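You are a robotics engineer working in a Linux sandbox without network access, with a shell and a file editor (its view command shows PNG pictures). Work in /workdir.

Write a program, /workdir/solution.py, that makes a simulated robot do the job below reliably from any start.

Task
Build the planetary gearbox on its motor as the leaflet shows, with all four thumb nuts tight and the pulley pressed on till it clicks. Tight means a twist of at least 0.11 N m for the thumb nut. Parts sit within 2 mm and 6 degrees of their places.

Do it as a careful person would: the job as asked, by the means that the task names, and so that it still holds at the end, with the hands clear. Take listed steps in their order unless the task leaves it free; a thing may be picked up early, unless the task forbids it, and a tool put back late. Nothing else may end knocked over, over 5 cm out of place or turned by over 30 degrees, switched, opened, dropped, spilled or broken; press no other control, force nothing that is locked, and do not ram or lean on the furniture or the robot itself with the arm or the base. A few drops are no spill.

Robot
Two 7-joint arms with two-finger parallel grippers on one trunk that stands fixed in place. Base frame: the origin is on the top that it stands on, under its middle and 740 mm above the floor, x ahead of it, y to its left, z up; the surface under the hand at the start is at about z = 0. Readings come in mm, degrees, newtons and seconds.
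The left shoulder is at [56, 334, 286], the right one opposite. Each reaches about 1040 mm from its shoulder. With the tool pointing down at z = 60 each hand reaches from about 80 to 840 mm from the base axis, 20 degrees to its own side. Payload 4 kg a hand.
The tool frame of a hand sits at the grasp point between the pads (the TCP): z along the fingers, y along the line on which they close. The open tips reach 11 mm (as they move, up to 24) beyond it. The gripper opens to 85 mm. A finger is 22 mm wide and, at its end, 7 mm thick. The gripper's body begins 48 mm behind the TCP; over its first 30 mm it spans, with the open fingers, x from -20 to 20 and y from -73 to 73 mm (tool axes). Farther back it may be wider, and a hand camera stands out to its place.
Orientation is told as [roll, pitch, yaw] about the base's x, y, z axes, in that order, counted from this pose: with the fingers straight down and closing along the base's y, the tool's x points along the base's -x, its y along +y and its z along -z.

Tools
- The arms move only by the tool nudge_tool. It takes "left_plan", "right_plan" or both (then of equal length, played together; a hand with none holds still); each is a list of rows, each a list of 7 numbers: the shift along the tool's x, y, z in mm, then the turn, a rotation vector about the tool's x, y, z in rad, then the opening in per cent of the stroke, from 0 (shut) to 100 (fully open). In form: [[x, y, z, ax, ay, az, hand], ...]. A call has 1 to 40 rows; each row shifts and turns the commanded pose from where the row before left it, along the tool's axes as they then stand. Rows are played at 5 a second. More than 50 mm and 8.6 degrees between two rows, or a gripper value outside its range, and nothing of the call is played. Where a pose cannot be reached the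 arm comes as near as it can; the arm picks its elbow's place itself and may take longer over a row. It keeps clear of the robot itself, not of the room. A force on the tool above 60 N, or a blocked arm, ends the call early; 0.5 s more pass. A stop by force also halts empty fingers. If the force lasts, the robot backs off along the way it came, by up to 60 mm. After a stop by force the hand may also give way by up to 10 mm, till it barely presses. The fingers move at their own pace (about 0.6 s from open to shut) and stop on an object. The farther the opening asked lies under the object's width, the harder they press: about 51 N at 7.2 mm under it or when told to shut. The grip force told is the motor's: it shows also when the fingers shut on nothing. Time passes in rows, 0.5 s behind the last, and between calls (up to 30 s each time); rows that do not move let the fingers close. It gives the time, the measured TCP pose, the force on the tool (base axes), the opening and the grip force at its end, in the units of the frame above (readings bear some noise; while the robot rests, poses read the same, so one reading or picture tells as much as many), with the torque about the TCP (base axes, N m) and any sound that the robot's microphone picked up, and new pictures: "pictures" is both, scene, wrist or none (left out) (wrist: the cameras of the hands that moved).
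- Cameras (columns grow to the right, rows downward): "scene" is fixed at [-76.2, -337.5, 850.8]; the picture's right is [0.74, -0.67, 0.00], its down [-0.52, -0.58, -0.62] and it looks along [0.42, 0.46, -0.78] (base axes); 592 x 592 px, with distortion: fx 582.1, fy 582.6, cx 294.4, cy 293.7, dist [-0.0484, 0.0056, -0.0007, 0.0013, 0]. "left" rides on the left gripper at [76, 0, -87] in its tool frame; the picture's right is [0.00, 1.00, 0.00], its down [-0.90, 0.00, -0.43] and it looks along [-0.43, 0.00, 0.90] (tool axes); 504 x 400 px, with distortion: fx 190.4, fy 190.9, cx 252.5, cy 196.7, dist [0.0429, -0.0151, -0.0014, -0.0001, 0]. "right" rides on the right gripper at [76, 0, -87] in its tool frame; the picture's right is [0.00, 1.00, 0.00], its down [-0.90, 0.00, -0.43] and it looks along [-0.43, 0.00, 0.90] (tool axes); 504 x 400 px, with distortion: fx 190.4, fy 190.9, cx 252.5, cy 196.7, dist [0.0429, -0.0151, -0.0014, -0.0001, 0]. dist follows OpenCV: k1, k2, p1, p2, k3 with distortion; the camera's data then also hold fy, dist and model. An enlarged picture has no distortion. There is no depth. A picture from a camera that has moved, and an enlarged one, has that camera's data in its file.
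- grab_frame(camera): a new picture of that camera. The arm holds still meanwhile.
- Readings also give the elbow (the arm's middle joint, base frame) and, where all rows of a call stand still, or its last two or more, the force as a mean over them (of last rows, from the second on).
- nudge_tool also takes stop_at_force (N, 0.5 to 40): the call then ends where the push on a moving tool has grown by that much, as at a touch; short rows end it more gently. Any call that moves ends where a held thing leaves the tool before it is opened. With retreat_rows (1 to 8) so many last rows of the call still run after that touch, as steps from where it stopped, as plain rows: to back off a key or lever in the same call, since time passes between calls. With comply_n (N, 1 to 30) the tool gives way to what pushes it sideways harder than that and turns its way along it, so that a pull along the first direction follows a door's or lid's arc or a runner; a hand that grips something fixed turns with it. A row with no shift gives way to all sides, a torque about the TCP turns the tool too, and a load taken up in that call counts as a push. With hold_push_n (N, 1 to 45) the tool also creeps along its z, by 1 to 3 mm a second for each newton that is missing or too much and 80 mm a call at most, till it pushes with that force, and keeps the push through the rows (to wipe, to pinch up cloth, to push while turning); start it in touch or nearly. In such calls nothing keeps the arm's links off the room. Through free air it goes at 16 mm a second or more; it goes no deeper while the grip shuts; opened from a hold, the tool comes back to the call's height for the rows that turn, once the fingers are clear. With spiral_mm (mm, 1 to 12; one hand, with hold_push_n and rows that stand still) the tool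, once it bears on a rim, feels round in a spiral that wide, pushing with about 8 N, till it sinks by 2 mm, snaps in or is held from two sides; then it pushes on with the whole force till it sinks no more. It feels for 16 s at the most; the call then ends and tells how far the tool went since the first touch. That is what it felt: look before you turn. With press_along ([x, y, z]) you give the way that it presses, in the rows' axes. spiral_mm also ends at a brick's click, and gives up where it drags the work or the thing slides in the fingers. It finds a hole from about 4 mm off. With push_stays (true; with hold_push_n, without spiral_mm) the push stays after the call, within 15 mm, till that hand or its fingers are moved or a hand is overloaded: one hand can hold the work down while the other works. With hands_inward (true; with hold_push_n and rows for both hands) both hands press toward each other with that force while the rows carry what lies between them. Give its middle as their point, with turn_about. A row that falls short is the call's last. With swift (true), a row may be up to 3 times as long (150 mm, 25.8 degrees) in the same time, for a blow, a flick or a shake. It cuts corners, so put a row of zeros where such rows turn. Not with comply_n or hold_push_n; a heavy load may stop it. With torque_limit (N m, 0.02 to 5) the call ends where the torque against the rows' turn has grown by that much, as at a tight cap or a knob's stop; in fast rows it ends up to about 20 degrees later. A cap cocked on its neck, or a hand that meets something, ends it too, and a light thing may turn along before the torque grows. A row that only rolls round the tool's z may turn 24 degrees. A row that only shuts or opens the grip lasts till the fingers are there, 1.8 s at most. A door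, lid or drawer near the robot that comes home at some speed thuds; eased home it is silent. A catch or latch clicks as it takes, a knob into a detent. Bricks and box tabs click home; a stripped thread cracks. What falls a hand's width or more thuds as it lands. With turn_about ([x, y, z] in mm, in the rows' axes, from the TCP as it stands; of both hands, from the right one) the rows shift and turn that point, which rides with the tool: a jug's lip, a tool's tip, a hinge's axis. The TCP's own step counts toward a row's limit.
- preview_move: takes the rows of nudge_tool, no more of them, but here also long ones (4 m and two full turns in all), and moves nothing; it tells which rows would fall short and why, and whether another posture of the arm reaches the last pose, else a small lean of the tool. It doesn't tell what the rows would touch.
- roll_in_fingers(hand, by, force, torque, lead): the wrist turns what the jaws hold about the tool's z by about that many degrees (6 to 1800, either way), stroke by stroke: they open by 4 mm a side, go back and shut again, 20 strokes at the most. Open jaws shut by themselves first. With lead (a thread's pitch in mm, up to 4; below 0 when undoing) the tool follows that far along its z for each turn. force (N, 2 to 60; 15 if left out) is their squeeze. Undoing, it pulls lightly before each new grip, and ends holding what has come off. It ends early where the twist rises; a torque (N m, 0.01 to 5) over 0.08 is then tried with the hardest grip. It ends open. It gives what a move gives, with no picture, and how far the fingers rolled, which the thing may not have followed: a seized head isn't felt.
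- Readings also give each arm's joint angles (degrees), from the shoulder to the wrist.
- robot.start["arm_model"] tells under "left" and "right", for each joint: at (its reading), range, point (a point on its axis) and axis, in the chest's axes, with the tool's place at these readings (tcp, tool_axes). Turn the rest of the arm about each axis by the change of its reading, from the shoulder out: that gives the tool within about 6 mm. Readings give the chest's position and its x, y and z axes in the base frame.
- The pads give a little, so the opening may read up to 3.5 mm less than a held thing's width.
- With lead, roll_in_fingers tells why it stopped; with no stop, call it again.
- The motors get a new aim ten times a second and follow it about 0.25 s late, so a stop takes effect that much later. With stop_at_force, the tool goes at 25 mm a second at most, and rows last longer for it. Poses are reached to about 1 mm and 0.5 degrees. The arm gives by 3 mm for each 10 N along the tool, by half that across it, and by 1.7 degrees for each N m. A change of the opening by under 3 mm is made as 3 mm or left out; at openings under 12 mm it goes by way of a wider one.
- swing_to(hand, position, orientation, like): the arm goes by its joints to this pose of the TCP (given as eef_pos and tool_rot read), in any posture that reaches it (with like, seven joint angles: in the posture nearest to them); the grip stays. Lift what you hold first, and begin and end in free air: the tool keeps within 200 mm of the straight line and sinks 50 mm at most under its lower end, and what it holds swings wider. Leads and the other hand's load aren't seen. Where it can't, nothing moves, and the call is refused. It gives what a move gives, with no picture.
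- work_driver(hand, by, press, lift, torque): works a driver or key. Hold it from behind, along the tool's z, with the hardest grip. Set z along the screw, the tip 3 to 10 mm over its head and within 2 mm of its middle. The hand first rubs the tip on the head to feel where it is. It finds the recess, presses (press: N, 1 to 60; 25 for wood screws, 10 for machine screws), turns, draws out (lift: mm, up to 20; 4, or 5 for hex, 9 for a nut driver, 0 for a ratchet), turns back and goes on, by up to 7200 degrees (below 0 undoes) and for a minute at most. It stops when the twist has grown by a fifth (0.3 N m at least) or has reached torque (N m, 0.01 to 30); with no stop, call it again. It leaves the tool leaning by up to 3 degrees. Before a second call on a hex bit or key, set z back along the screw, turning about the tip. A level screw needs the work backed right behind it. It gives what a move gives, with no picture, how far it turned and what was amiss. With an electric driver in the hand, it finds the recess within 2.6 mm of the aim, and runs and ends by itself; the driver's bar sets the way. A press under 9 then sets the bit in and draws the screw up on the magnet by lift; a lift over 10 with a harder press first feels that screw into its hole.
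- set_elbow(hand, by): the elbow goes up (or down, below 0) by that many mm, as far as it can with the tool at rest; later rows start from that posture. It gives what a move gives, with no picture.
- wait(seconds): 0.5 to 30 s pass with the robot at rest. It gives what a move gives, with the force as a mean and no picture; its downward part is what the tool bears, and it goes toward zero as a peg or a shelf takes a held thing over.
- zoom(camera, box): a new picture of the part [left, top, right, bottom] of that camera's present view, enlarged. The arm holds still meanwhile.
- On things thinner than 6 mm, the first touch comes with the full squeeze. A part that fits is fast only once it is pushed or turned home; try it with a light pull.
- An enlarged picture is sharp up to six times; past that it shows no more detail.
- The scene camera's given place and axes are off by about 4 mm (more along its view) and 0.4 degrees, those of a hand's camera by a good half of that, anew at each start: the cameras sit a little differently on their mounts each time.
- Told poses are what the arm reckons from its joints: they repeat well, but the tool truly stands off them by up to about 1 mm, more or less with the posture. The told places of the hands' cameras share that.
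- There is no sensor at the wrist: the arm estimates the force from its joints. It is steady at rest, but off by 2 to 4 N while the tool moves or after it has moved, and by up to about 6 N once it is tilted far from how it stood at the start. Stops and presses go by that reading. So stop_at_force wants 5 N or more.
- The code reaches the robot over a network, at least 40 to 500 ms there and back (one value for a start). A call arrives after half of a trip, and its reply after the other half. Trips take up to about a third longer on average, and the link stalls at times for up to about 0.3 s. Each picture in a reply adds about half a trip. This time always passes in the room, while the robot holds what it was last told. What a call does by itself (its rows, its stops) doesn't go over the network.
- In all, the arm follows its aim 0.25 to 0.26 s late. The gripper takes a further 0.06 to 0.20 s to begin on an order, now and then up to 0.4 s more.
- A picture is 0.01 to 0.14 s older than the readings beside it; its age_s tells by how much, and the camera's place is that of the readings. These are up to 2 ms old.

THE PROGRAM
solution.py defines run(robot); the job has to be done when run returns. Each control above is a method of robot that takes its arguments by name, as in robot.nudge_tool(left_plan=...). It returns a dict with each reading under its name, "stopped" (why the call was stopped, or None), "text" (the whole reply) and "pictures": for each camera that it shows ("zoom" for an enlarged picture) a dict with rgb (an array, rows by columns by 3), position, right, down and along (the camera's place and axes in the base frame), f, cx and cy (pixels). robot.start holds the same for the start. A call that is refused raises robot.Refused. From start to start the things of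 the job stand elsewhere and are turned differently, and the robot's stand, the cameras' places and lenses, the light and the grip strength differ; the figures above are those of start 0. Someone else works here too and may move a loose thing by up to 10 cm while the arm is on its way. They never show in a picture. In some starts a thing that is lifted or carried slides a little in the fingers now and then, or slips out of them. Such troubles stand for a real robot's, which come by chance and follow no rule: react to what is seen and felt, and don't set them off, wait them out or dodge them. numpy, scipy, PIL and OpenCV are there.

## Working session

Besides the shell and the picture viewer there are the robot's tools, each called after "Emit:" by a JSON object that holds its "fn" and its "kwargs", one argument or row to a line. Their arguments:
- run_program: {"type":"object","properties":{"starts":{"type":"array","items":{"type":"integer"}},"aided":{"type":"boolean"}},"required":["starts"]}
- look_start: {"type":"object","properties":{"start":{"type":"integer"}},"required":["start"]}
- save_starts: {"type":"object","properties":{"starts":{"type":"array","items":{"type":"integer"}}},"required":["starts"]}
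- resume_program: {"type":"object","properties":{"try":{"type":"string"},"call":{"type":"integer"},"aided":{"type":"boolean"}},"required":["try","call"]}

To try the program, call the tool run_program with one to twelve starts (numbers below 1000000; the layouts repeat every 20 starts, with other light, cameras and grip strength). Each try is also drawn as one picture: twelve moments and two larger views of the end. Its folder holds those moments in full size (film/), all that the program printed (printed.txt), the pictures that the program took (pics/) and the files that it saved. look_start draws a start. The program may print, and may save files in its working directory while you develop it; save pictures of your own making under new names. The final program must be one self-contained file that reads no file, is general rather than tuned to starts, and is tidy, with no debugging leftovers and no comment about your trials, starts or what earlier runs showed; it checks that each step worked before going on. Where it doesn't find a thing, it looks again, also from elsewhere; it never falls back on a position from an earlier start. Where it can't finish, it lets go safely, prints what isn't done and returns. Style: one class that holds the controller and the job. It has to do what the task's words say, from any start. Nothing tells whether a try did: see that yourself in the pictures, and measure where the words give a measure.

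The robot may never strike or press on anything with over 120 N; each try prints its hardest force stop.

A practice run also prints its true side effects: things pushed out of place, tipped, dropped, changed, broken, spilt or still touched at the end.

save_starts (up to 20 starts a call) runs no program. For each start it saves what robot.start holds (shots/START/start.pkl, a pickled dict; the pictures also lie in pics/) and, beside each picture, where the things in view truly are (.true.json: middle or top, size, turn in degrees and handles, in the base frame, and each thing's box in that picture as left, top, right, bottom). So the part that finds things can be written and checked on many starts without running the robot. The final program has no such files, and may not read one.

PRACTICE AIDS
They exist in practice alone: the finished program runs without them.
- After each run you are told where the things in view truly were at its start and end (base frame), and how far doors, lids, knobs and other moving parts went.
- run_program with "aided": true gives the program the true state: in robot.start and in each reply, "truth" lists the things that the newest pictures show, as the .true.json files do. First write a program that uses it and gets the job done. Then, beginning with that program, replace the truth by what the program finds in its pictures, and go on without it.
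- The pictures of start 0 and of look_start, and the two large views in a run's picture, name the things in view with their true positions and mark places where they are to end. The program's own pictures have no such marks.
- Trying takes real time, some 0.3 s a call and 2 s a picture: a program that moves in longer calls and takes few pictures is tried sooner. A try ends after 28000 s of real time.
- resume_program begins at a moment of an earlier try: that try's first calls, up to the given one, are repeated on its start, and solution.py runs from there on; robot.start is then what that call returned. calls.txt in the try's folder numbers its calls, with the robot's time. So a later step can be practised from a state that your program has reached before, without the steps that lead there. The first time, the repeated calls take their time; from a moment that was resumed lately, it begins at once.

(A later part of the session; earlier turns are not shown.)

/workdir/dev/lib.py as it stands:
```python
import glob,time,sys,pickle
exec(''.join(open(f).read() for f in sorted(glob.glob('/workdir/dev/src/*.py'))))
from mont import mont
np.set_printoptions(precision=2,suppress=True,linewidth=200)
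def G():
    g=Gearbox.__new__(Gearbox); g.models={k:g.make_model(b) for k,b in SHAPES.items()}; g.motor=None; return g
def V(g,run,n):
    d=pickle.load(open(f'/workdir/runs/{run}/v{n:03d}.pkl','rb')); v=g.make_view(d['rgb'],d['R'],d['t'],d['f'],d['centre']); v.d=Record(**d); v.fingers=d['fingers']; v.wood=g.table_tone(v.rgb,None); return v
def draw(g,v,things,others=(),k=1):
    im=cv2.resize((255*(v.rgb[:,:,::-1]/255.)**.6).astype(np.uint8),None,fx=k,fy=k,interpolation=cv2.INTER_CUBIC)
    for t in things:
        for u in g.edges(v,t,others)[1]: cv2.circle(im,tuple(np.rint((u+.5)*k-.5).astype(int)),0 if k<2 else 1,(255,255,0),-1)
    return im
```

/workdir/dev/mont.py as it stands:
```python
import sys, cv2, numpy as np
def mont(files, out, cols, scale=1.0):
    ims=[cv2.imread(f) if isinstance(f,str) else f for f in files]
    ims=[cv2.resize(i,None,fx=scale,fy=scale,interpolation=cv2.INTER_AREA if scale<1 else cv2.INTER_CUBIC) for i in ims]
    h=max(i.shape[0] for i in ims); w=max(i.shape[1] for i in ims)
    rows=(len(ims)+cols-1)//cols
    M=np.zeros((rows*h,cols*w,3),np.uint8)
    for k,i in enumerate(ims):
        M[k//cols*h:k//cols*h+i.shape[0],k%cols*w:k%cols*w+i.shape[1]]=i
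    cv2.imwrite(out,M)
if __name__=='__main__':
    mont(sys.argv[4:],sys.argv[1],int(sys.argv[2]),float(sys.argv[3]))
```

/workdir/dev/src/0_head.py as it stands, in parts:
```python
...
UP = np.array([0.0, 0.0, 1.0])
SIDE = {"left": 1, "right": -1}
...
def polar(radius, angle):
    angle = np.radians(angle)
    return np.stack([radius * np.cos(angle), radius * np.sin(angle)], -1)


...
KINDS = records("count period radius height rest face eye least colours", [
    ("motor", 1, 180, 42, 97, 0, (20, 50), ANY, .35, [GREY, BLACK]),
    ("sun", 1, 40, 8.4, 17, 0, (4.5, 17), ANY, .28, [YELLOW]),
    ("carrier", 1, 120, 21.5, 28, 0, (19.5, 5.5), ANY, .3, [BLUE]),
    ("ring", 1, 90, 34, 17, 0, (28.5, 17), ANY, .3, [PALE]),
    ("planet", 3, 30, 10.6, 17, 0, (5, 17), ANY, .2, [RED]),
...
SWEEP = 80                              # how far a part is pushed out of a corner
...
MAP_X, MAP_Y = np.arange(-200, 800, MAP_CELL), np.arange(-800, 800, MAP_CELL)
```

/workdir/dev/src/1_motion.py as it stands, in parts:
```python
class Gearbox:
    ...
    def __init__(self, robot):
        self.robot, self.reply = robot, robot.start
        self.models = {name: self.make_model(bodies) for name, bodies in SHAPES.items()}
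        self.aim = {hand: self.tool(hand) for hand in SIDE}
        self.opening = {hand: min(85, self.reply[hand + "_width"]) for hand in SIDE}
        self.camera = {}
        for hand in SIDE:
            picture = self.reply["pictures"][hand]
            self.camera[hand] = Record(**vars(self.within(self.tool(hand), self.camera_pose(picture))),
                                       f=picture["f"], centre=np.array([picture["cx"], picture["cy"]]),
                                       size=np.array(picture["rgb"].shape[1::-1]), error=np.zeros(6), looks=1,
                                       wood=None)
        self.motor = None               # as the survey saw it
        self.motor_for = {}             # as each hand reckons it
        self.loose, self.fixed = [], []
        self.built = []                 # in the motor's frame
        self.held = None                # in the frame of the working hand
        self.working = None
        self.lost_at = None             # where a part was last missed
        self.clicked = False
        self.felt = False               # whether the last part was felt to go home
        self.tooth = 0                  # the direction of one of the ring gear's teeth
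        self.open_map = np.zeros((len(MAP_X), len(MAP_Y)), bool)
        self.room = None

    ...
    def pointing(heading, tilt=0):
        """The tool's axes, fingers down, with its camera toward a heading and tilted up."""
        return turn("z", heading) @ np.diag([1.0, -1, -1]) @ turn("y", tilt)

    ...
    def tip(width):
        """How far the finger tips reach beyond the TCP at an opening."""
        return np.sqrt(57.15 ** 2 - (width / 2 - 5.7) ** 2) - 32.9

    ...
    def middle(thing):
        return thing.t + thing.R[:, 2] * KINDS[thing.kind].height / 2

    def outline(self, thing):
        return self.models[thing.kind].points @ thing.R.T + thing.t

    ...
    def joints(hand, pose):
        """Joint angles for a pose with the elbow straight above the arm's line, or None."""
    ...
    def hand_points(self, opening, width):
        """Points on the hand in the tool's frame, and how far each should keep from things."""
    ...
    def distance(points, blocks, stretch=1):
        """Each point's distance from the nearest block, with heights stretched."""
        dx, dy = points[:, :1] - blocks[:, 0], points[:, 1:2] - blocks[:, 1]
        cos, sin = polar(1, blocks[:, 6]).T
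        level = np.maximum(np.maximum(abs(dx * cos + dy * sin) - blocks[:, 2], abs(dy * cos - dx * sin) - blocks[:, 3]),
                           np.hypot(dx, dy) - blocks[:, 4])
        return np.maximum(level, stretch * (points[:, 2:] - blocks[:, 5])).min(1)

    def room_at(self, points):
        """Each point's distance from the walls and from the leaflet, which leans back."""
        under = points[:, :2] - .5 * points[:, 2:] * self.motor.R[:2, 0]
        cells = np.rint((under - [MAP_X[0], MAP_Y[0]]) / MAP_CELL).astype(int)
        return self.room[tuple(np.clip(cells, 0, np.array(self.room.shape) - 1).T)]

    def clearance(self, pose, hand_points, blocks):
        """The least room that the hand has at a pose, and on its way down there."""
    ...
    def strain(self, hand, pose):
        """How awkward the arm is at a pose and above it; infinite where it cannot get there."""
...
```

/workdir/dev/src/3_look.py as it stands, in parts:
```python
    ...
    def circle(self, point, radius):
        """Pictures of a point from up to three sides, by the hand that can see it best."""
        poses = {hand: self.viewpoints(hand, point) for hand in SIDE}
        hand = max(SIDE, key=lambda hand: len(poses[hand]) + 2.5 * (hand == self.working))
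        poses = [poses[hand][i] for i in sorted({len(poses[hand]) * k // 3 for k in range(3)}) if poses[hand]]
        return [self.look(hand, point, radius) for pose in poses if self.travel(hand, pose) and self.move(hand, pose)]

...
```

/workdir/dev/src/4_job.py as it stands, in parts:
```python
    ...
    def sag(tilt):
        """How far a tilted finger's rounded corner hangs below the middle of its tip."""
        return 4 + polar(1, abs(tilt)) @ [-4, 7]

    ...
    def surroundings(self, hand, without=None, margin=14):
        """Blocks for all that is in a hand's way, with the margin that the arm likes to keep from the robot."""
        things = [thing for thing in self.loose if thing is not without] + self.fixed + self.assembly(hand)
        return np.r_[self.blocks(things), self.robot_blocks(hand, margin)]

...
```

Emit:
{"fn": "run_program", "kwargs": {
  "starts": [16,0,2,7],
  "aided": true
}}

```text
start 16: the program ran to its end; ended at 1306 s after 566 calls; force stops 1, the hardest at 60 N; side effects: none; picture: runs/031_start16/film.png
truly, at the start (base frame, mm): sun gear middle [123.0, -132.0, 9.0], turned 74.0 degrees; planet carrier middle [407.0, 286.0, 14.0], turned 171.0 degrees; ring gear middle [221.0, 409.0, 9.0], turned 52.0 degrees; planet gear middle [209.0, -25.0, 9.0], turned 111.0 degrees; planet gear middle [108.0, 179.0, 9.0], turned -156.0 degrees; planet gear middle [432.0, 102.0, 9.0], turned 29.0 degrees; output plate middle [301.0, 227.0, 17.0], turned 137.0 degrees; gearbox cover middle [348.0, 16.0, 12.0], turned 77.0 degrees; output bearing middle [138.0, -18.0, 15.0], turned -135.0 degrees; thumb nut middle [288.0, -87.0, 7.0], turned 36.0 degrees; thumb nut middle [86.0, -198.0, 7.0], turned 68.0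 degrees; thumb nut middle [195.0, 281.0, 7.0], turned -16.0 degrees; thumb nut middle [226.0, -144.0, 7.0], turned -74.0 degrees; belt pulley middle [15.0, -169.0, 9.0], turned 77.0 degrees; leaflet middle [437.0, -141.0, 133.0], turned -135.0 degrees
truly, at the end (base frame, mm): sun gear middle [233.0, 64.0, 65.0], turned -131.0 degrees; planet carrier middle [233.0, 64.0, 64.0], turned -156.0 degrees; ring gear middle [265.0, 68.0, 42.0], turned 91.0 degrees; planet gear middle [209.0, -25.0, 9.0], turned 111.0 degrees; planet gear middle [108.0, 179.0, 9.0], turned -156.0 degrees; planet gear middle [432.0, 102.0, 9.0], turned 29.0 degrees; output plate middle [300.0, 227.0, 17.0], turned 137.0 degrees; gearbox cover middle [348.0, 16.0, 12.0], turned 77.0 degrees; output bearing middle [138.0, -18.0, 15.0], turned -135.0 degrees; thumb nut middle [288.0, -87.0, 7.0], turned 36.0 degrees; thumb nut middle [86.0, -198.0, 7.0], turned 68.0 degrees; thumb nut middle [195.0, 281.0, 7.0], turned -16.0 degrees; thumb nut middle [226.0, -144.0, 7.0], turned -74.0 degrees; belt pulley middle [15.0, -169.0, 9.0], turned 77.0 degrees; leaflet middle [437.0, -141.0, 133.0], turned -135.0 degrees
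RuntimeError: no ring is to be found

start 0: the program ran to its end; ended at 157 s after 77 calls; force stops 0; side effects: none; picture: runs/031_start0/film.png
truly, at the start (base frame, mm): sun gear middle [308.0, 227.0, 9.0], turned -111.0 degrees; planet carrier middle [219.0, 263.0, 14.0], turned 12.0 degrees; ring gear middle [185.0, 27.0, 9.0], turned -80.0 degrees; planet gear middle [299.0, 356.0, 9.0], turned 60.0 degrees; planet gear middle [157.0, 220.0, 9.0], turned -6.0 degrees; planet gear middle [140.0, 106.0, 9.0], turned 160.0 degrees; output plate middle [384.0, 122.0, 17.0], turned 25.0 degrees; gearbox cover middle [448.0, 14.0, 12.0], turned -66.0 degrees; output bearing middle [310.0, -65.0, 15.0], turned -90.0 degrees; thumb nut middle [363.0, -43.0, 7.0], turned 51.0 degrees; thumb nut middle [442.0, -112.0, 7.0], turned 33.0 degrees; thumb nut middle [144.0, -154.0, 7.0], turned 62.0 degrees; thumb nut middle [291.0, -254.0, 7.0], turned -21.0 degrees; belt pulley middle [337.0, -160.0, 9.0], turned -161.0 degrees; leaflet middle [616.0, 22.0, 133.0], turned -90.0 degrees
truly, at the end (base frame, mm): sun gear middle [303.0, 96.0, 12.0], turned 119.0 degrees; planet carrier middle [219.0, 263.0, 14.0], turned 12.0 degrees; ring gear middle [185.0, 27.0, 9.0], turned -80.0 degrees; planet gear middle [299.0, 356.0, 9.0], turned 60.0 degrees; planet gear middle [157.0, 220.0, 9.0], turned -6.0 degrees; planet gear middle [140.0, 106.0, 9.0], turned 160.0 degrees; output plate middle [384.0, 122.0, 17.0], turned 25.0 degrees; gearbox cover middle [448.0, 14.0, 12.0], turned -66.0 degrees; output bearing middle [310.0, -65.0, 15.0], turned -90.0 degrees; thumb nut middle [363.0, -43.0, 7.0], turned 51.0 degrees; thumb nut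 middle [442.0, -112.0, 7.0], turned 33.0 degrees; thumb nut middle [144.0, -154.0, 7.0], turned 62.0 degrees; thumb nut middle [291.0, -254.0, 7.0], turned -21.0 degrees; belt pulley middle [337.0, -160.0, 9.0], turned -161.0 degrees; leaflet middle [616.0, 22.0, 133.0], turned -90.0 degrees
RuntimeError: the sun cannot be taken

start 2: the program ran to its end; ended at 652 s after 364 calls; force stops 0; side effects: none; picture: runs/031_start2/film.png
truly, at the start (base frame, mm): sun gear middle [477.0, 157.0, 9.0], turned 46.0 degrees; planet carrier middle [429.0, -81.0, 14.0], turned 65.0 degrees; ring gear middle [373.0, 373.0, 9.0], turned -32.0 degrees; planet gear middle [368.0, 147.0, 9.0], turned -64.0 degrees; planet gear middle [178.0, 309.0, 9.0], turned -101.0 degrees; planet gear middle [447.0, 16.0, 9.0], turned -29.0 degrees; output plate middle [477.0, 265.0, 17.0], turned 159.0 degrees; gearbox cover middle [216.0, 28.0, 12.0], turned -1.0 degrees; output bearing middle [310.0, -115.0, 15.0], turned -90.0 degrees; thumb nut middle [287.0, -259.0, 7.0], turned 123.0 degrees; thumb nut middle [357.0, -247.0, 7.0], turned -92.0 degrees; thumb nut middle [455.0, 95.0, 7.0], turned 6.0 degrees; thumb nut middle [270.0, -174.0, 7.0], turned 61.0 degrees; belt pulley middle [401.0, 67.0, 9.0], turned 119.0 degrees; leaflet middle [608.0, -19.0, 133.0], turned -92.0 degrees
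truly, at the end (base frame, mm): sun gear middle [320.0, 10.0, 65.0], turned -131.0 degrees; planet carrier middle [320.0, 10.0, 64.0], turned -91.0 degrees; ring gear middle [320.0, 11.0, 59.0], turned -90.0 degrees; planet gear middle [336.0, 10.0, 65.0], turned -11.0 degrees; planet gear middle [323.0, -5.0, 65.0], turned -147.0 degrees; planet gear middle [493.0, -15.0, 9.0], turned -38.0 degrees; output plate middle [477.0, 265.0, 17.0], turned 159.0 degrees; gearbox cover middle [216.0, 28.0, 12.0], turned -1.0 degrees; output bearing middle [310.0, -115.0, 15.0], turned -90.0 degrees; thumb nut middle [287.0, -259.0, 7.0], turned 123.0 degrees; thumb nut middle [357.0, -247.0, 7.0], turned -92.0 degrees; thumb nut middle [455.0, 95.0, 7.0], turned 6.0 degrees; thumb nut middle [270.0, -174.0, 7.0], turned 61.0 degrees; belt pulley middle [401.0, 67.0, 9.0], turned 119.0 degrees; leaflet middle [608.0, -19.0, 133.0], turned -92.0 degrees
RuntimeError: the planet cannot be taken

start 7: the program ran to its end; ended at 1183 s after 536 calls; force stops 0; side effects: gb ring is still touched; picture: runs/031_start7/film.png
truly, at the start (base frame, mm): sun gear middle [483.0, -19.0, 9.0], turned 169.0 degrees; planet carrier middle [409.0, 47.0, 14.0], turned 142.0 degrees; ring gear middle [231.0, 168.0, 9.0], turned -101.0 degrees; planet gear middle [187.0, -149.0, 9.0], turned -61.0 degrees; planet gear middle [296.0, 40.0, 9.0], turned 66.0 degrees; planet gear middle [476.0, 161.0, 9.0], turned -4.0 degrees; output plate middle [215.0, 28.0, 17.0], turned 145.0 degrees; gearbox cover middle [160.0, -274.0, 12.0], turned 116.0 degrees; output bearing middle [310.0, -165.0, 15.0], turned -90.0 degrees; thumb nut middle [245.0, -146.0, 7.0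], turned -101.0 degrees; thumb nut middle [245.0, -63.0, 7.0], turned 134.0 degrees; thumb nut middle [356.0, -218.0, 7.0], turned -3.0 degrees; thumb nut middle [455.0, -111.0, 7.0], turned 142.0 degrees; belt pulley middle [369.0, -346.0, 9.0], turned -119.0 degrees; leaflet middle [616.0, -1.0, 133.0], turned -90.0 degrees
truly, at the end (base frame, mm): sun gear middle [320.0, -40.0, 65.0], turned 32.0 degrees; planet carrier middle [320.0, -40.0, 64.0], turned 31.0 degrees; ring gear middle [320.0, -40.0, 58.0], turned 180.0 degrees; planet gear middle [319.0, -81.0, 13.0], turned -77.0 degrees; planet gear middle [336.0, -40.0, 64.0], turned -7.0 degrees; planet gear middle [312.0, -27.0, 64.0], turned -9.0 degrees; output plate middle [215.0, 28.0, 17.0], turned 145.0 degrees; gearbox cover middle [160.0, -274.0, 12.0], turned 116.0 degrees; output bearing middle [310.0, -165.0, 15.0], turned -90.0 degrees; thumb nut middle [245.0, -147.0, 7.0], turned -102.0 degrees; thumb nut middle [245.0, -63.0, 7.0], turned 134.0 degrees; thumb nut middle [356.0, -218.0, 7.0], turned -3.0 degrees; thumb nut middle [455.0, -111.0, 7.0], turned 142.0 degrees; belt pulley middle [369.0, -346.0, 9.0], turned -119.0 degrees; leaflet middle [616.0, -1.0, 133.0], turned -90.0 degrees
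RuntimeError: the planet cannot be taken
```

```bash
cd /workdir/dev; ./drops.sh 031
```

```text
-- 031_start0
sun@46 d Dt X(z13 t89 s0.56) T SW0 RuntimeError: the sun cannot be taken | end@77
-- 031_start16
sun@49 d X(z9 t1 s0.50) T d Dg X(z58 t91 s0.62) T X(z8 t94 s0.50) T X(z9 t1 s0.52) d 57 | carr@215 d Dt X(z16 t118 s0.38) T X(z14 t0 s0.63) d 67 50 | ring@325 T d Dg x X(z42 t62 s0.53 WRONG e59 t72.0) T x x x x x x x x x x x! RuntimeError: no ring is to be found | end@565
-- 031_start2
sun@46 d Dt X(z8 t90 s0.55) T X(z9 t1 s0.58) d 56 | carr@138 d Dt X(z14 t0 s0.61) d 67 55 | ring@210 d Dg X(z59 t1 s0.57) | plan@244 d Dt X(z9 t1 s0.43) d 69 65 56 | plan@311 T d Dg X(z65 t179 s0.49) T RuntimeError: the planet cannot be taken | end@364
-- 031_start7
sun@49 d Dt X(z8 t90 s0.52) T X(z9 t1 s0.65) d 57 | carr@141 d Dg x X(z20 t17 s0.33) d 67 56 55 56 | ring@229 d Dt X(z10 t0 s0.58 WRONG e99 tNone) d 50 | plan@284 d Dg X(z66 t0 s0.58 WRONG e99 tNone) P | plan@331 d Dt X(z9 t0 s0.65 WRONG e99 tNone) d 73 69 56 | plan@398 d Dg x! X(z13 t180 s0.48) T T T T T T T T T T T T T RuntimeError: the planet cannot be taken | end@536
```

```bash
cd /workdir/dev; for s in 0 2 7; do grep -v '^      #' ../runs/031_start$s/log.txt | grep -A200 "DROP" | tac | sed '/DROP/q' | tac | grep '^DROP\|^exam\|^plan\|^sweep\|^take\|^grip\|^check' | cut -c1-150 | head -12; done; cat > t23.py <<'E'
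from lib import *
g=G(); g.__dict__.update(pickle.load(open('/workdir/runs/031_start0/state_77.pkl','rb')))
part=[p for p in g.loose if p.kind=='sun'][0]; print(g.motor.t,part.t,part.R[:,2])
radius, points = KINDS[part.kind].radius, g.hand_points(0, 0)
foot = np.r_[g.middle(part)[:2], g.outline(part)[:, 2].min() + 1]; print(foot)
for hand in SIDE:
    blocks=g.surroundings(hand,part)
    for heading,way in product((270,240,300),(1,-1)):
        ahead, across = np.c_[polar(1, heading + np.array([90 * way, 0])), [0, 0]]
        path = foot + np.linspace(0, SWEEP, 9)[:, None] * ahead
        room = np.minimum(g.distance(path, blocks, 6), g.room_at(path))
        out=[]
        for tilt,back,low in product((35,50),(5,10),(5,)):
            R = g.pointing(heading, tilt)
            start = foot + (low + g.sag(tilt)) * UP - (radius + 16) * ahead - back * across - g.tip(0) * R[:, 2]
            poses = [Record(R=R, t=start + length * ahead) for length in np.linspace(0, SWEEP + 8, 4)]
            out.append((round(float(max(g.strain(hand,p) for p in poses)),1),round(float(min(g.clearance(p,points,blocks) for p in poses)),1)))
        print(hand,heading,way,room.round()[[0,2,4,8]],out, g.joints(hand,poses[0]).round())
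E
python t23.py
```

```text
DROP sun table [ -4.45  61.38 187.25]
examine sun [302.99  96.45   7.98] found [303.95  97.62  12.53] 89.19 119.03 0.56 0.48 [69, 73, 77]
plan sun [308.07  90.19  12.41] 89.19 right 0 0 direct=False 941.67 951.54
sweep None
DROP planet gear [  2.52  -4.15 182.92]
examine planet [321.52   9.01  80.05] found [323.1   -5.07  64.98] 178.92 153.73 0.49 0.36 [352, 356, 360]
plan planet [323.07  -4.91  73.48] 178.92 left 135 -42 direct=False 12928.61 12949.44
DROP planet gear [  2.74  -3.15 146.86]
examine planet [321.53 -38.99  80.06] found [328.42 -48.57  87.4 ] 120.92 -179.98 0.31 0.06 [421, 425, 429]
examine planet [320.92 -81.49   8.32] found [318.81 -80.88  12.86] 179.54 163.03 0.48 0.32 [434, 438, 442]
plan planet [318.82 -80.82  21.36] 179.54 right 105 -14 direct=False 44.76 68.85
check planet [319.01 -80.72  21.38] 162.94 0.65 0.90
plan planet [319.01 -80.72  21.38] 179.53 right 285 14 direct=False 47.75 74.35
check planet [319.14 -80.93  21.38] 163.42 0.60 0.45
plan planet [319.14 -80.93  21.38] 179.44 left 105 -14 direct=False 41.85 65.92
check planet [318.79 -81.06  21.39] 162.67 0.57 0.91
plan planet [318.79 -81.06  21.39] 179.33 left 285 14 direct=False 47.41 73.99
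check planet [318.92 -81.14  21.39] 162.65 0.63 0.40
plan planet [318.92 -81.14  21.39] 179.54 left 105 -35 direct=False 52.66 74.38
[320.59  61.45  -0.03] [308.07  90.19  12.41] [-0.49  0.87  0.01]
[303.95  97.62   5.8 ]
left 270 1 [8. 8. 8. 3.] [(inf, 0.8), (inf, 0.7), (inf, 0.8), (inf, 0.8)] [  -9.   56.    0.  148. -102.   51. -149.]
left 270 -1 [ 8. 11. 26. 40.] [(inf, 3.5), (inf, 8.5), (inf, 5.4), (inf, 10.4)] [  -7.   53.    0.  139.  -93.   50. -164.]
left 240 1 [  8.  -2. -11.  23.] [(inf, -14.5), (inf, -10.9), (inf, -13.5), (inf, -9.2)] [ -2.  52.   0. 124. -55.  52. 175.]
left 240 -1 [ 8. 11. 21. 57.] [(inf, -11.4), (inf, -7.1), (inf, -9.7), (inf, -5.4)] [  2.  53.   0. 116. -55.  56. 168.]Traceback (most recent call last):
  File "/workdir/dev/t23.py", line 18, in <module>
    print(hand,heading,way,room.round()[[0,2,4,8]],out, g.joints(hand,poses[0]).round())
                                                        ^^^^^^^^^^^^^^^^^^^^^^^^^^^^^
AttributeError: 'NoneType' object has no attribute 'round'
```

```bash
cd /workdir/dev; sed -n '/DROP ring/,$p' ../runs/031_start16/log.txt | grep -v '^      #.*[0-9]\]  *$' | sed 's/J\[[^]]*\]//' | cut -c1-190 | head -32
```

```text
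DROP ring gear [  9.99  -4.99 140.  ]
LOST ring [243.65  58.16 140.  ]
examine ring [233.29  66.08  79.87] found [239.8   61.87  63.32] 16.51 -137.77 0.21 0.06 [365, 369, 373]
      true ring [265.0, 68.0, 42.0] yaw 91.00 tilt 72 [4.0, 80.0]
traces [(array([274.,  59.]), 0.03), (array([214.,  81.]), 0.09)]
examine ring [213.95  81.32  34.97] found [209.14  87.58  42.42] 61.59 -45.03 0.53 0.09 [378, 382]
      true ring [265.0, 68.0, 42.0] yaw 91.00 tilt 72 [4.0, 80.0]
plan ring [203.85  92.87  38.38] 61.59 left 0 0 direct=False 1.15 6.41
check ring [215.49  80.98  38.37] -46.16 0.18 0.10
      true ring [265.0, 68.0, 42.0] yaw 91.00 tilt 72 [4.0, 80.0]
traces [(array([255.,  71.]), 0.3)]
      true ring [265.0, 68.0, 42.0] yaw 91.00 tilt 72 [4.0, 80.0]
traces [(array([ 41., 292.]), 0.06), (array([233., 115.]), -0.01), (array([544.,  52.]), -0.02)]
examine ring [ 41.06 291.75  33.73] found [ 56.09 292.43  37.82] 89.74 -92.44 0.18 0.16 [399, 403, 407]
      true ring [265.0, 68.0, 42.0] yaw 91.00 tilt 72 [4.0, 80.0]
traces [(array([217., 101.]), 0.01), (array([263.,  79.]), 0.03), (array([  27., -294.]), 0.16), (array([  25., -390.]), 0.18), (array([ 290., -435.]), -0.02), (array([ 103., -569.]), 0.24)]
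      #414 t908 swing r [330.5, -318.8, 332.9] [0.0, -0.1, 175.7] F[-1.7, 2.4, 0.6] w85.2/0   stopped (right hand): the force on the tool passed its limit at 60 N (the readings are from afte
      true ring [265.0, 68.0, 42.0] yaw 91.00 tilt 72 [4.0, 80.0]
      true ring [265.0, 68.0, 42.0] yaw 91.00 tilt 72 [4.0, 80.0]
examine ring [  27.15 -293.66   37.55] found [  17.44 -295.18   36.02] 74.70 -44.43 0.14 0.06 [420, 424, 428]
      true ring [265.0, 68.0, 42.0] yaw 91.00 tilt 72 [4.0, 80.0]
examine ring [264.95  34.1    9.87] found [267.33  64.2   47.99] 60.89 13.49 0.20 0.10 [432, 436, 440]
      true ring [265.0, 68.0, 42.0] yaw 91.00 tilt 72 [4.0, 80.0]
examine ring [265.28  97.74   9.87] found [281.24 102.18  33.53] 90.45 -134.94 0.29 0.00 [444, 448, 452]
      true ring [265.0, 68.0, 42.0] yaw 91.00 tilt 72 [4.0, 80.0]
examine ring [201.64  98.07   9.87] found [206.36  84.16  30.33] 60.41 -45.04 0.34 0.02 [456, 460, 464]
      true ring [265.0, 68.0, 42.0] yaw 91.00 tilt 72 [4.0, 80.0]
examine ring [201.31  34.43   9.87] found [229.91  65.52  27.41] 2.47 135.66 0.32 0.04 [468, 472, 476]
      true ring [265.0, 68.0, 42.0] yaw 91.00 tilt 72 [4.0, 80.0]
examine ring [233.29  66.08  79.87] found [239.27  60.88  61.52] 16.05 135.35 0.19 0.06 [480, 484, 488]
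      true ring [265.0, 68.0, 42.0] yaw 91.00 tilt 72 [4.0, 80.0]
traces [(array([ 64., 288.]), 0.04), (array([258.,  65.]), 0.03), (array([544.,  64.]), -0.06), (array([  51., -276.]), 0.03)]
```

```bash
cd /workdir/dev; grep '^      #4\(0[6-9]\|1[0-9]\)' ../runs/031_start16/log.txt | cut -c1-150; cat > t21b.py <<'E'
from lib import *
g=G()
ims=[draw(g,V(g,'031_start16',n),[]) for n in (365,369,373)]
cv2.imwrite('m.png',np.hstack([cv2.resize(i,(420,330)) for i in ims]))
E
python t21b.py
```

```text
      #406 t889 nudge r [30.6, 164.3, 149.5] [-0.1, -0.1, -148.1] F[1.3, -2.3, 1.5] w85.2/0 J[93, 34, 0, 90, 0, 56, -61]   
      #408 t896 nudge r [30.8, 163.8, 190.3] [-0.2, -0.1, -148.1] F[0.3, -0.7, -2.0] w85.2/0 J[93, 31, 0, 87, 0, 62, -61]   
      #409 t900 swing r [310.0, -220.2, 380.1] [0.1, 0.1, -179.9] F[1.1, -0.4, -0.6] w85.2/0 J[24, -6, 1, 98, 0, 87, -24]   
      #414 t908 swing r [330.5, -318.8, 332.9] [0.0, -0.1, 175.7] F[-1.7, 2.4, 0.6] w85.2/0 J[3, -5, 0, 106, 0, 79, -6]  stopped (right hand): the for
      #415 t909 swing r [329.0, -324.4, 400.0] [0.4, 0.4, 179.9] F[-2.0, 2.4, -0.8] w85.2/0 J[3, -6, 1, 95, 1, 91, -2]   
      #416 t911 swing r [169.4, -325.0, 450.1] [0.0, 0.0, 179.8] F[1.9, 0.9, -0.6] w85.2/0 J[2, -27, 0, 99, 0, 108, -2]   
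      #417 t913 swing l [330.7, 325.4, 399.5] [-0.1, -0.1, 180.0] F[-1.0, -0.6, 0.6] w85.2/0 J[3, -6, 2, 95, 0, 91, -1]   
      #418 t918 swing l [18.3, -167.7, 189.9] [-0.1, 0.1, 146.9] F[0.0, 0.6, 0.4] w85.2/0 J[94, 32, -1, 86, 1, 63, -62]   
      #419 t920 nudge l [18.5, -167.5, 149.9] [-0.1, 0.1, 146.9] F[0.0, 0.1, -0.7] w85.2/0 J[94, 34, -1, 89, 1, 57, -62]   
```

View /workdir/dev/m.png

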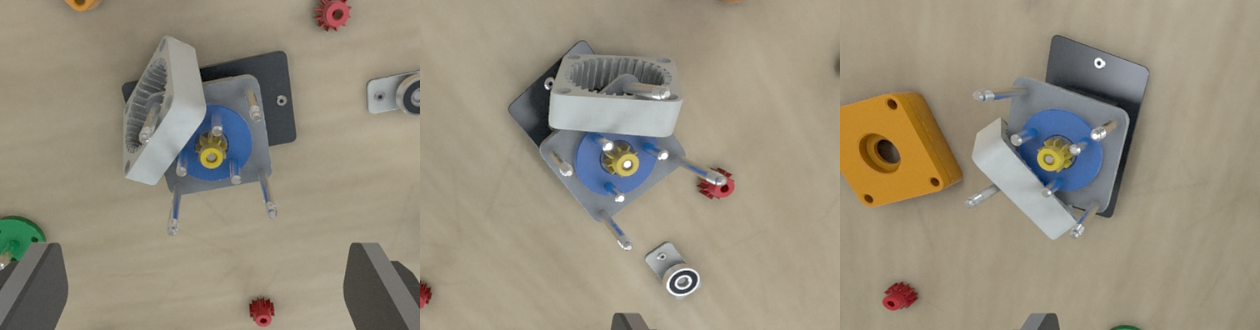

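```bash
cd /workdir/dev; grep -A6 '^#414 ' ../runs/031_start16/text.txt | cut -c1-900; grep -n "^ *41[2-6]\b" ../runs/031_start16/calls.txt | cut -c1-200; grep '^      #[0-9]\{1,2\} ' ../runs/031_start16/log.txt | head -12 | cut -c1-130
```

```text
#414 swing_to {'hand': 'right', 'position': [136.96710740078777, -524.8020426653675, 190.0], 'like': [-68.4408152713539, -3.7770002015201753, 0.0, 134.80623889565402, -0.0, 48.97076130586614, 48.73277545648202], 'orientation': [0.0, 0.0, 160.29196018512812]}
t: 907.8
left_eef_pos: [170.1, 325.0, 450.5]
left_tool_rot: [-0.1, 0.2, 180.0]
left_contact_force: [-2.5, -1.3, 0.5]
left_wrist_torque: [0.27, -0.42, 0.09]
left_width: 85.2
412:412 901.5 s zoom
413:413 901.8 s zoom
414:414 907.8 s swing_to
415:415 909.4 s swing_to
416:416 911.4 s swing_to
      #1 t2 nudge l [439.5, 131.8, 390.4] [0.0, -0.1, -0.1] F[1.5, -1.2, 1.1] w85.2/0 J[4, 19, -36, 72, 11, 92, 143]   
      #2 t4 nudge r [425.4, -173.5, 389.9] [0.0, 0.0, 0.0] F[0.1, -1.0, -0.1] w85.2/0 J[-4, 15, -37, 78, 9, 91, 148]   
      #3 t12 swing l [330.2, 324.6, 400.0] [-0.1, -0.2, 179.8] F[-0.5, 0.0, 1.7] w85.2/0 J[0, -6, -1, 95, 0, 91, -1]   
      #4 t14 swing l [169.6, 325.1, 450.0] [-0.2, 0.0, 179.8] F[1.9, 0.7, 1.8] w85.2/0 J[2, -27, 0, 98, 0, 108, -2]   
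      #5 t22 swing r [329.6, -325.0, 400.0] [0.8, 0.4, -179.9] F[1.4, 3.7, 0.6] w85.2/0 J[-2, -6, -4, 95, 0, 91, -1]   
      #6 t24 swing r [169.8, -324.9, 450.0] [0.0, 0.3, 179.9] F[2.0, 0.7, -1.2] w85.2/0 J[2, -27, 0, 99, 0, 108, -2]   
      #7 t26 swing l [330.0, 324.7, 399.5] [-0.1, -0.3, 179.8] F[-1.3, 0.1, 2.5] w85.2/0 J[2, -6, 1, 95, 0, 91, -1]   
      #8 t28 swing l [309.8, 219.9, 379.5] [-0.2, -0.2, 179.7] F[0.6, 1.0, 0.5] w85.2/0 J[22, -5, -2, 98, 0, 87, -23]   
      #13 t35 swing l [329.9, 325.4, 399.5] [-0.1, -0.1, 179.8] F[0.1, 0.4, -0.5] w85.2/0 J[6, -6, 4, 95, 0, 91, -1]   
      #14 t37 swing l [170.0, 324.5, 450.2] [-0.2, 0.0, 179.8] F[0.0, -0.1, 0.3] w85.2/0 J[2, -27, 0, 98, 0, 108, -2]   
      #15 t39 swing r [330.0, -324.3, 400.1] [0.4, 0.8, 179.9] F[-5.9, 1.0, 2.8] w85.2/0 J[2, -7, 1, 96, 0, 90, -2]   
      #16 t41 swing r [309.5, -219.9, 380.0] [0.1, 0.0, 180.0] F[-2.2, -2.2, -0.4] w85.2/0 J[22, -6, -2, 98, 0, 87, -23]   
```

View /workdir/runs/031_start16/film.png

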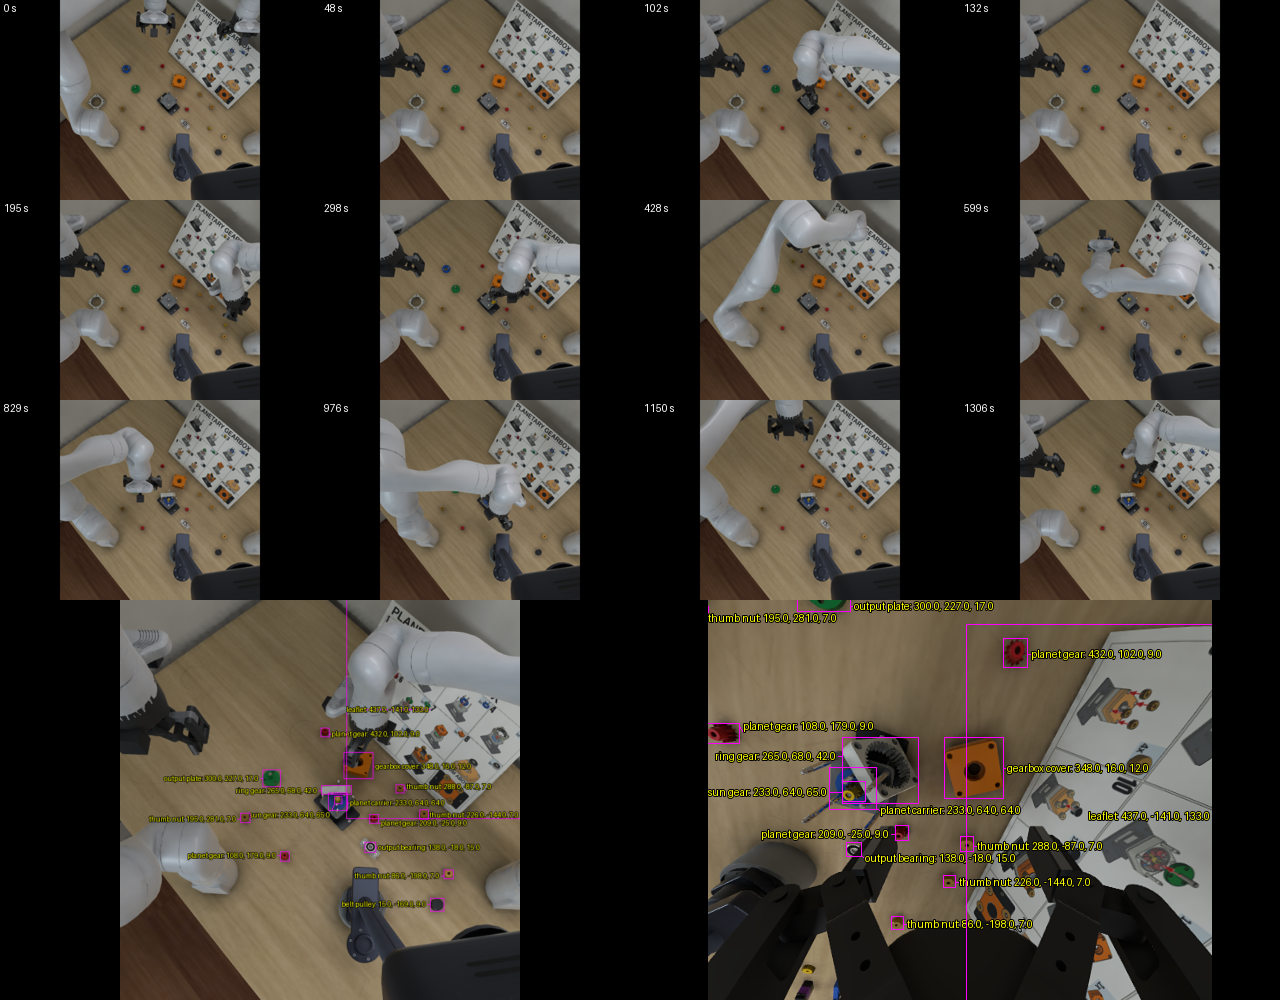

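```bash
cd /workdir/dev; cat > t24.py <<'E'
from lib import *
ims=[]
for f in sys.argv[1:]:
    st=pickle.load(open(sorted(glob.glob(f'/workdir/runs/{f}/state_*.pkl'),key=lambda s:int(s.split('_')[-1][:-4]))[0],'rb'))
    im=np.dstack([(st['room']>0)*120+st['open_map']*100]*3).astype(np.uint8)[::-1,::-1].copy()
    P=lambda x,y:(int(len(MAP_Y)-1-(y-MAP_Y[0])/4),int(len(MAP_X)-1-(x-MAP_X[0])/4))
    for t in st['loose']+[st['motor']]: cv2.circle(im,P(*t.t[:2]),3,(0,0,255),-1)
    for x,y in ((330,325),(330,-325),(60,330),(60,-330),(0,0)): cv2.circle(im,P(x,y),3,(255,0,0),-1)
    cv2.putText(im,f,(4,14),0,.5,(0,255,255),1); ims.append(im)
mont(ims,'m.png',4)
E
python t24.py 031_start16 029_start6 029_start17 029_start19 031_start0 031_start2 027_start14 027_start12
```

```text
(no output)
```

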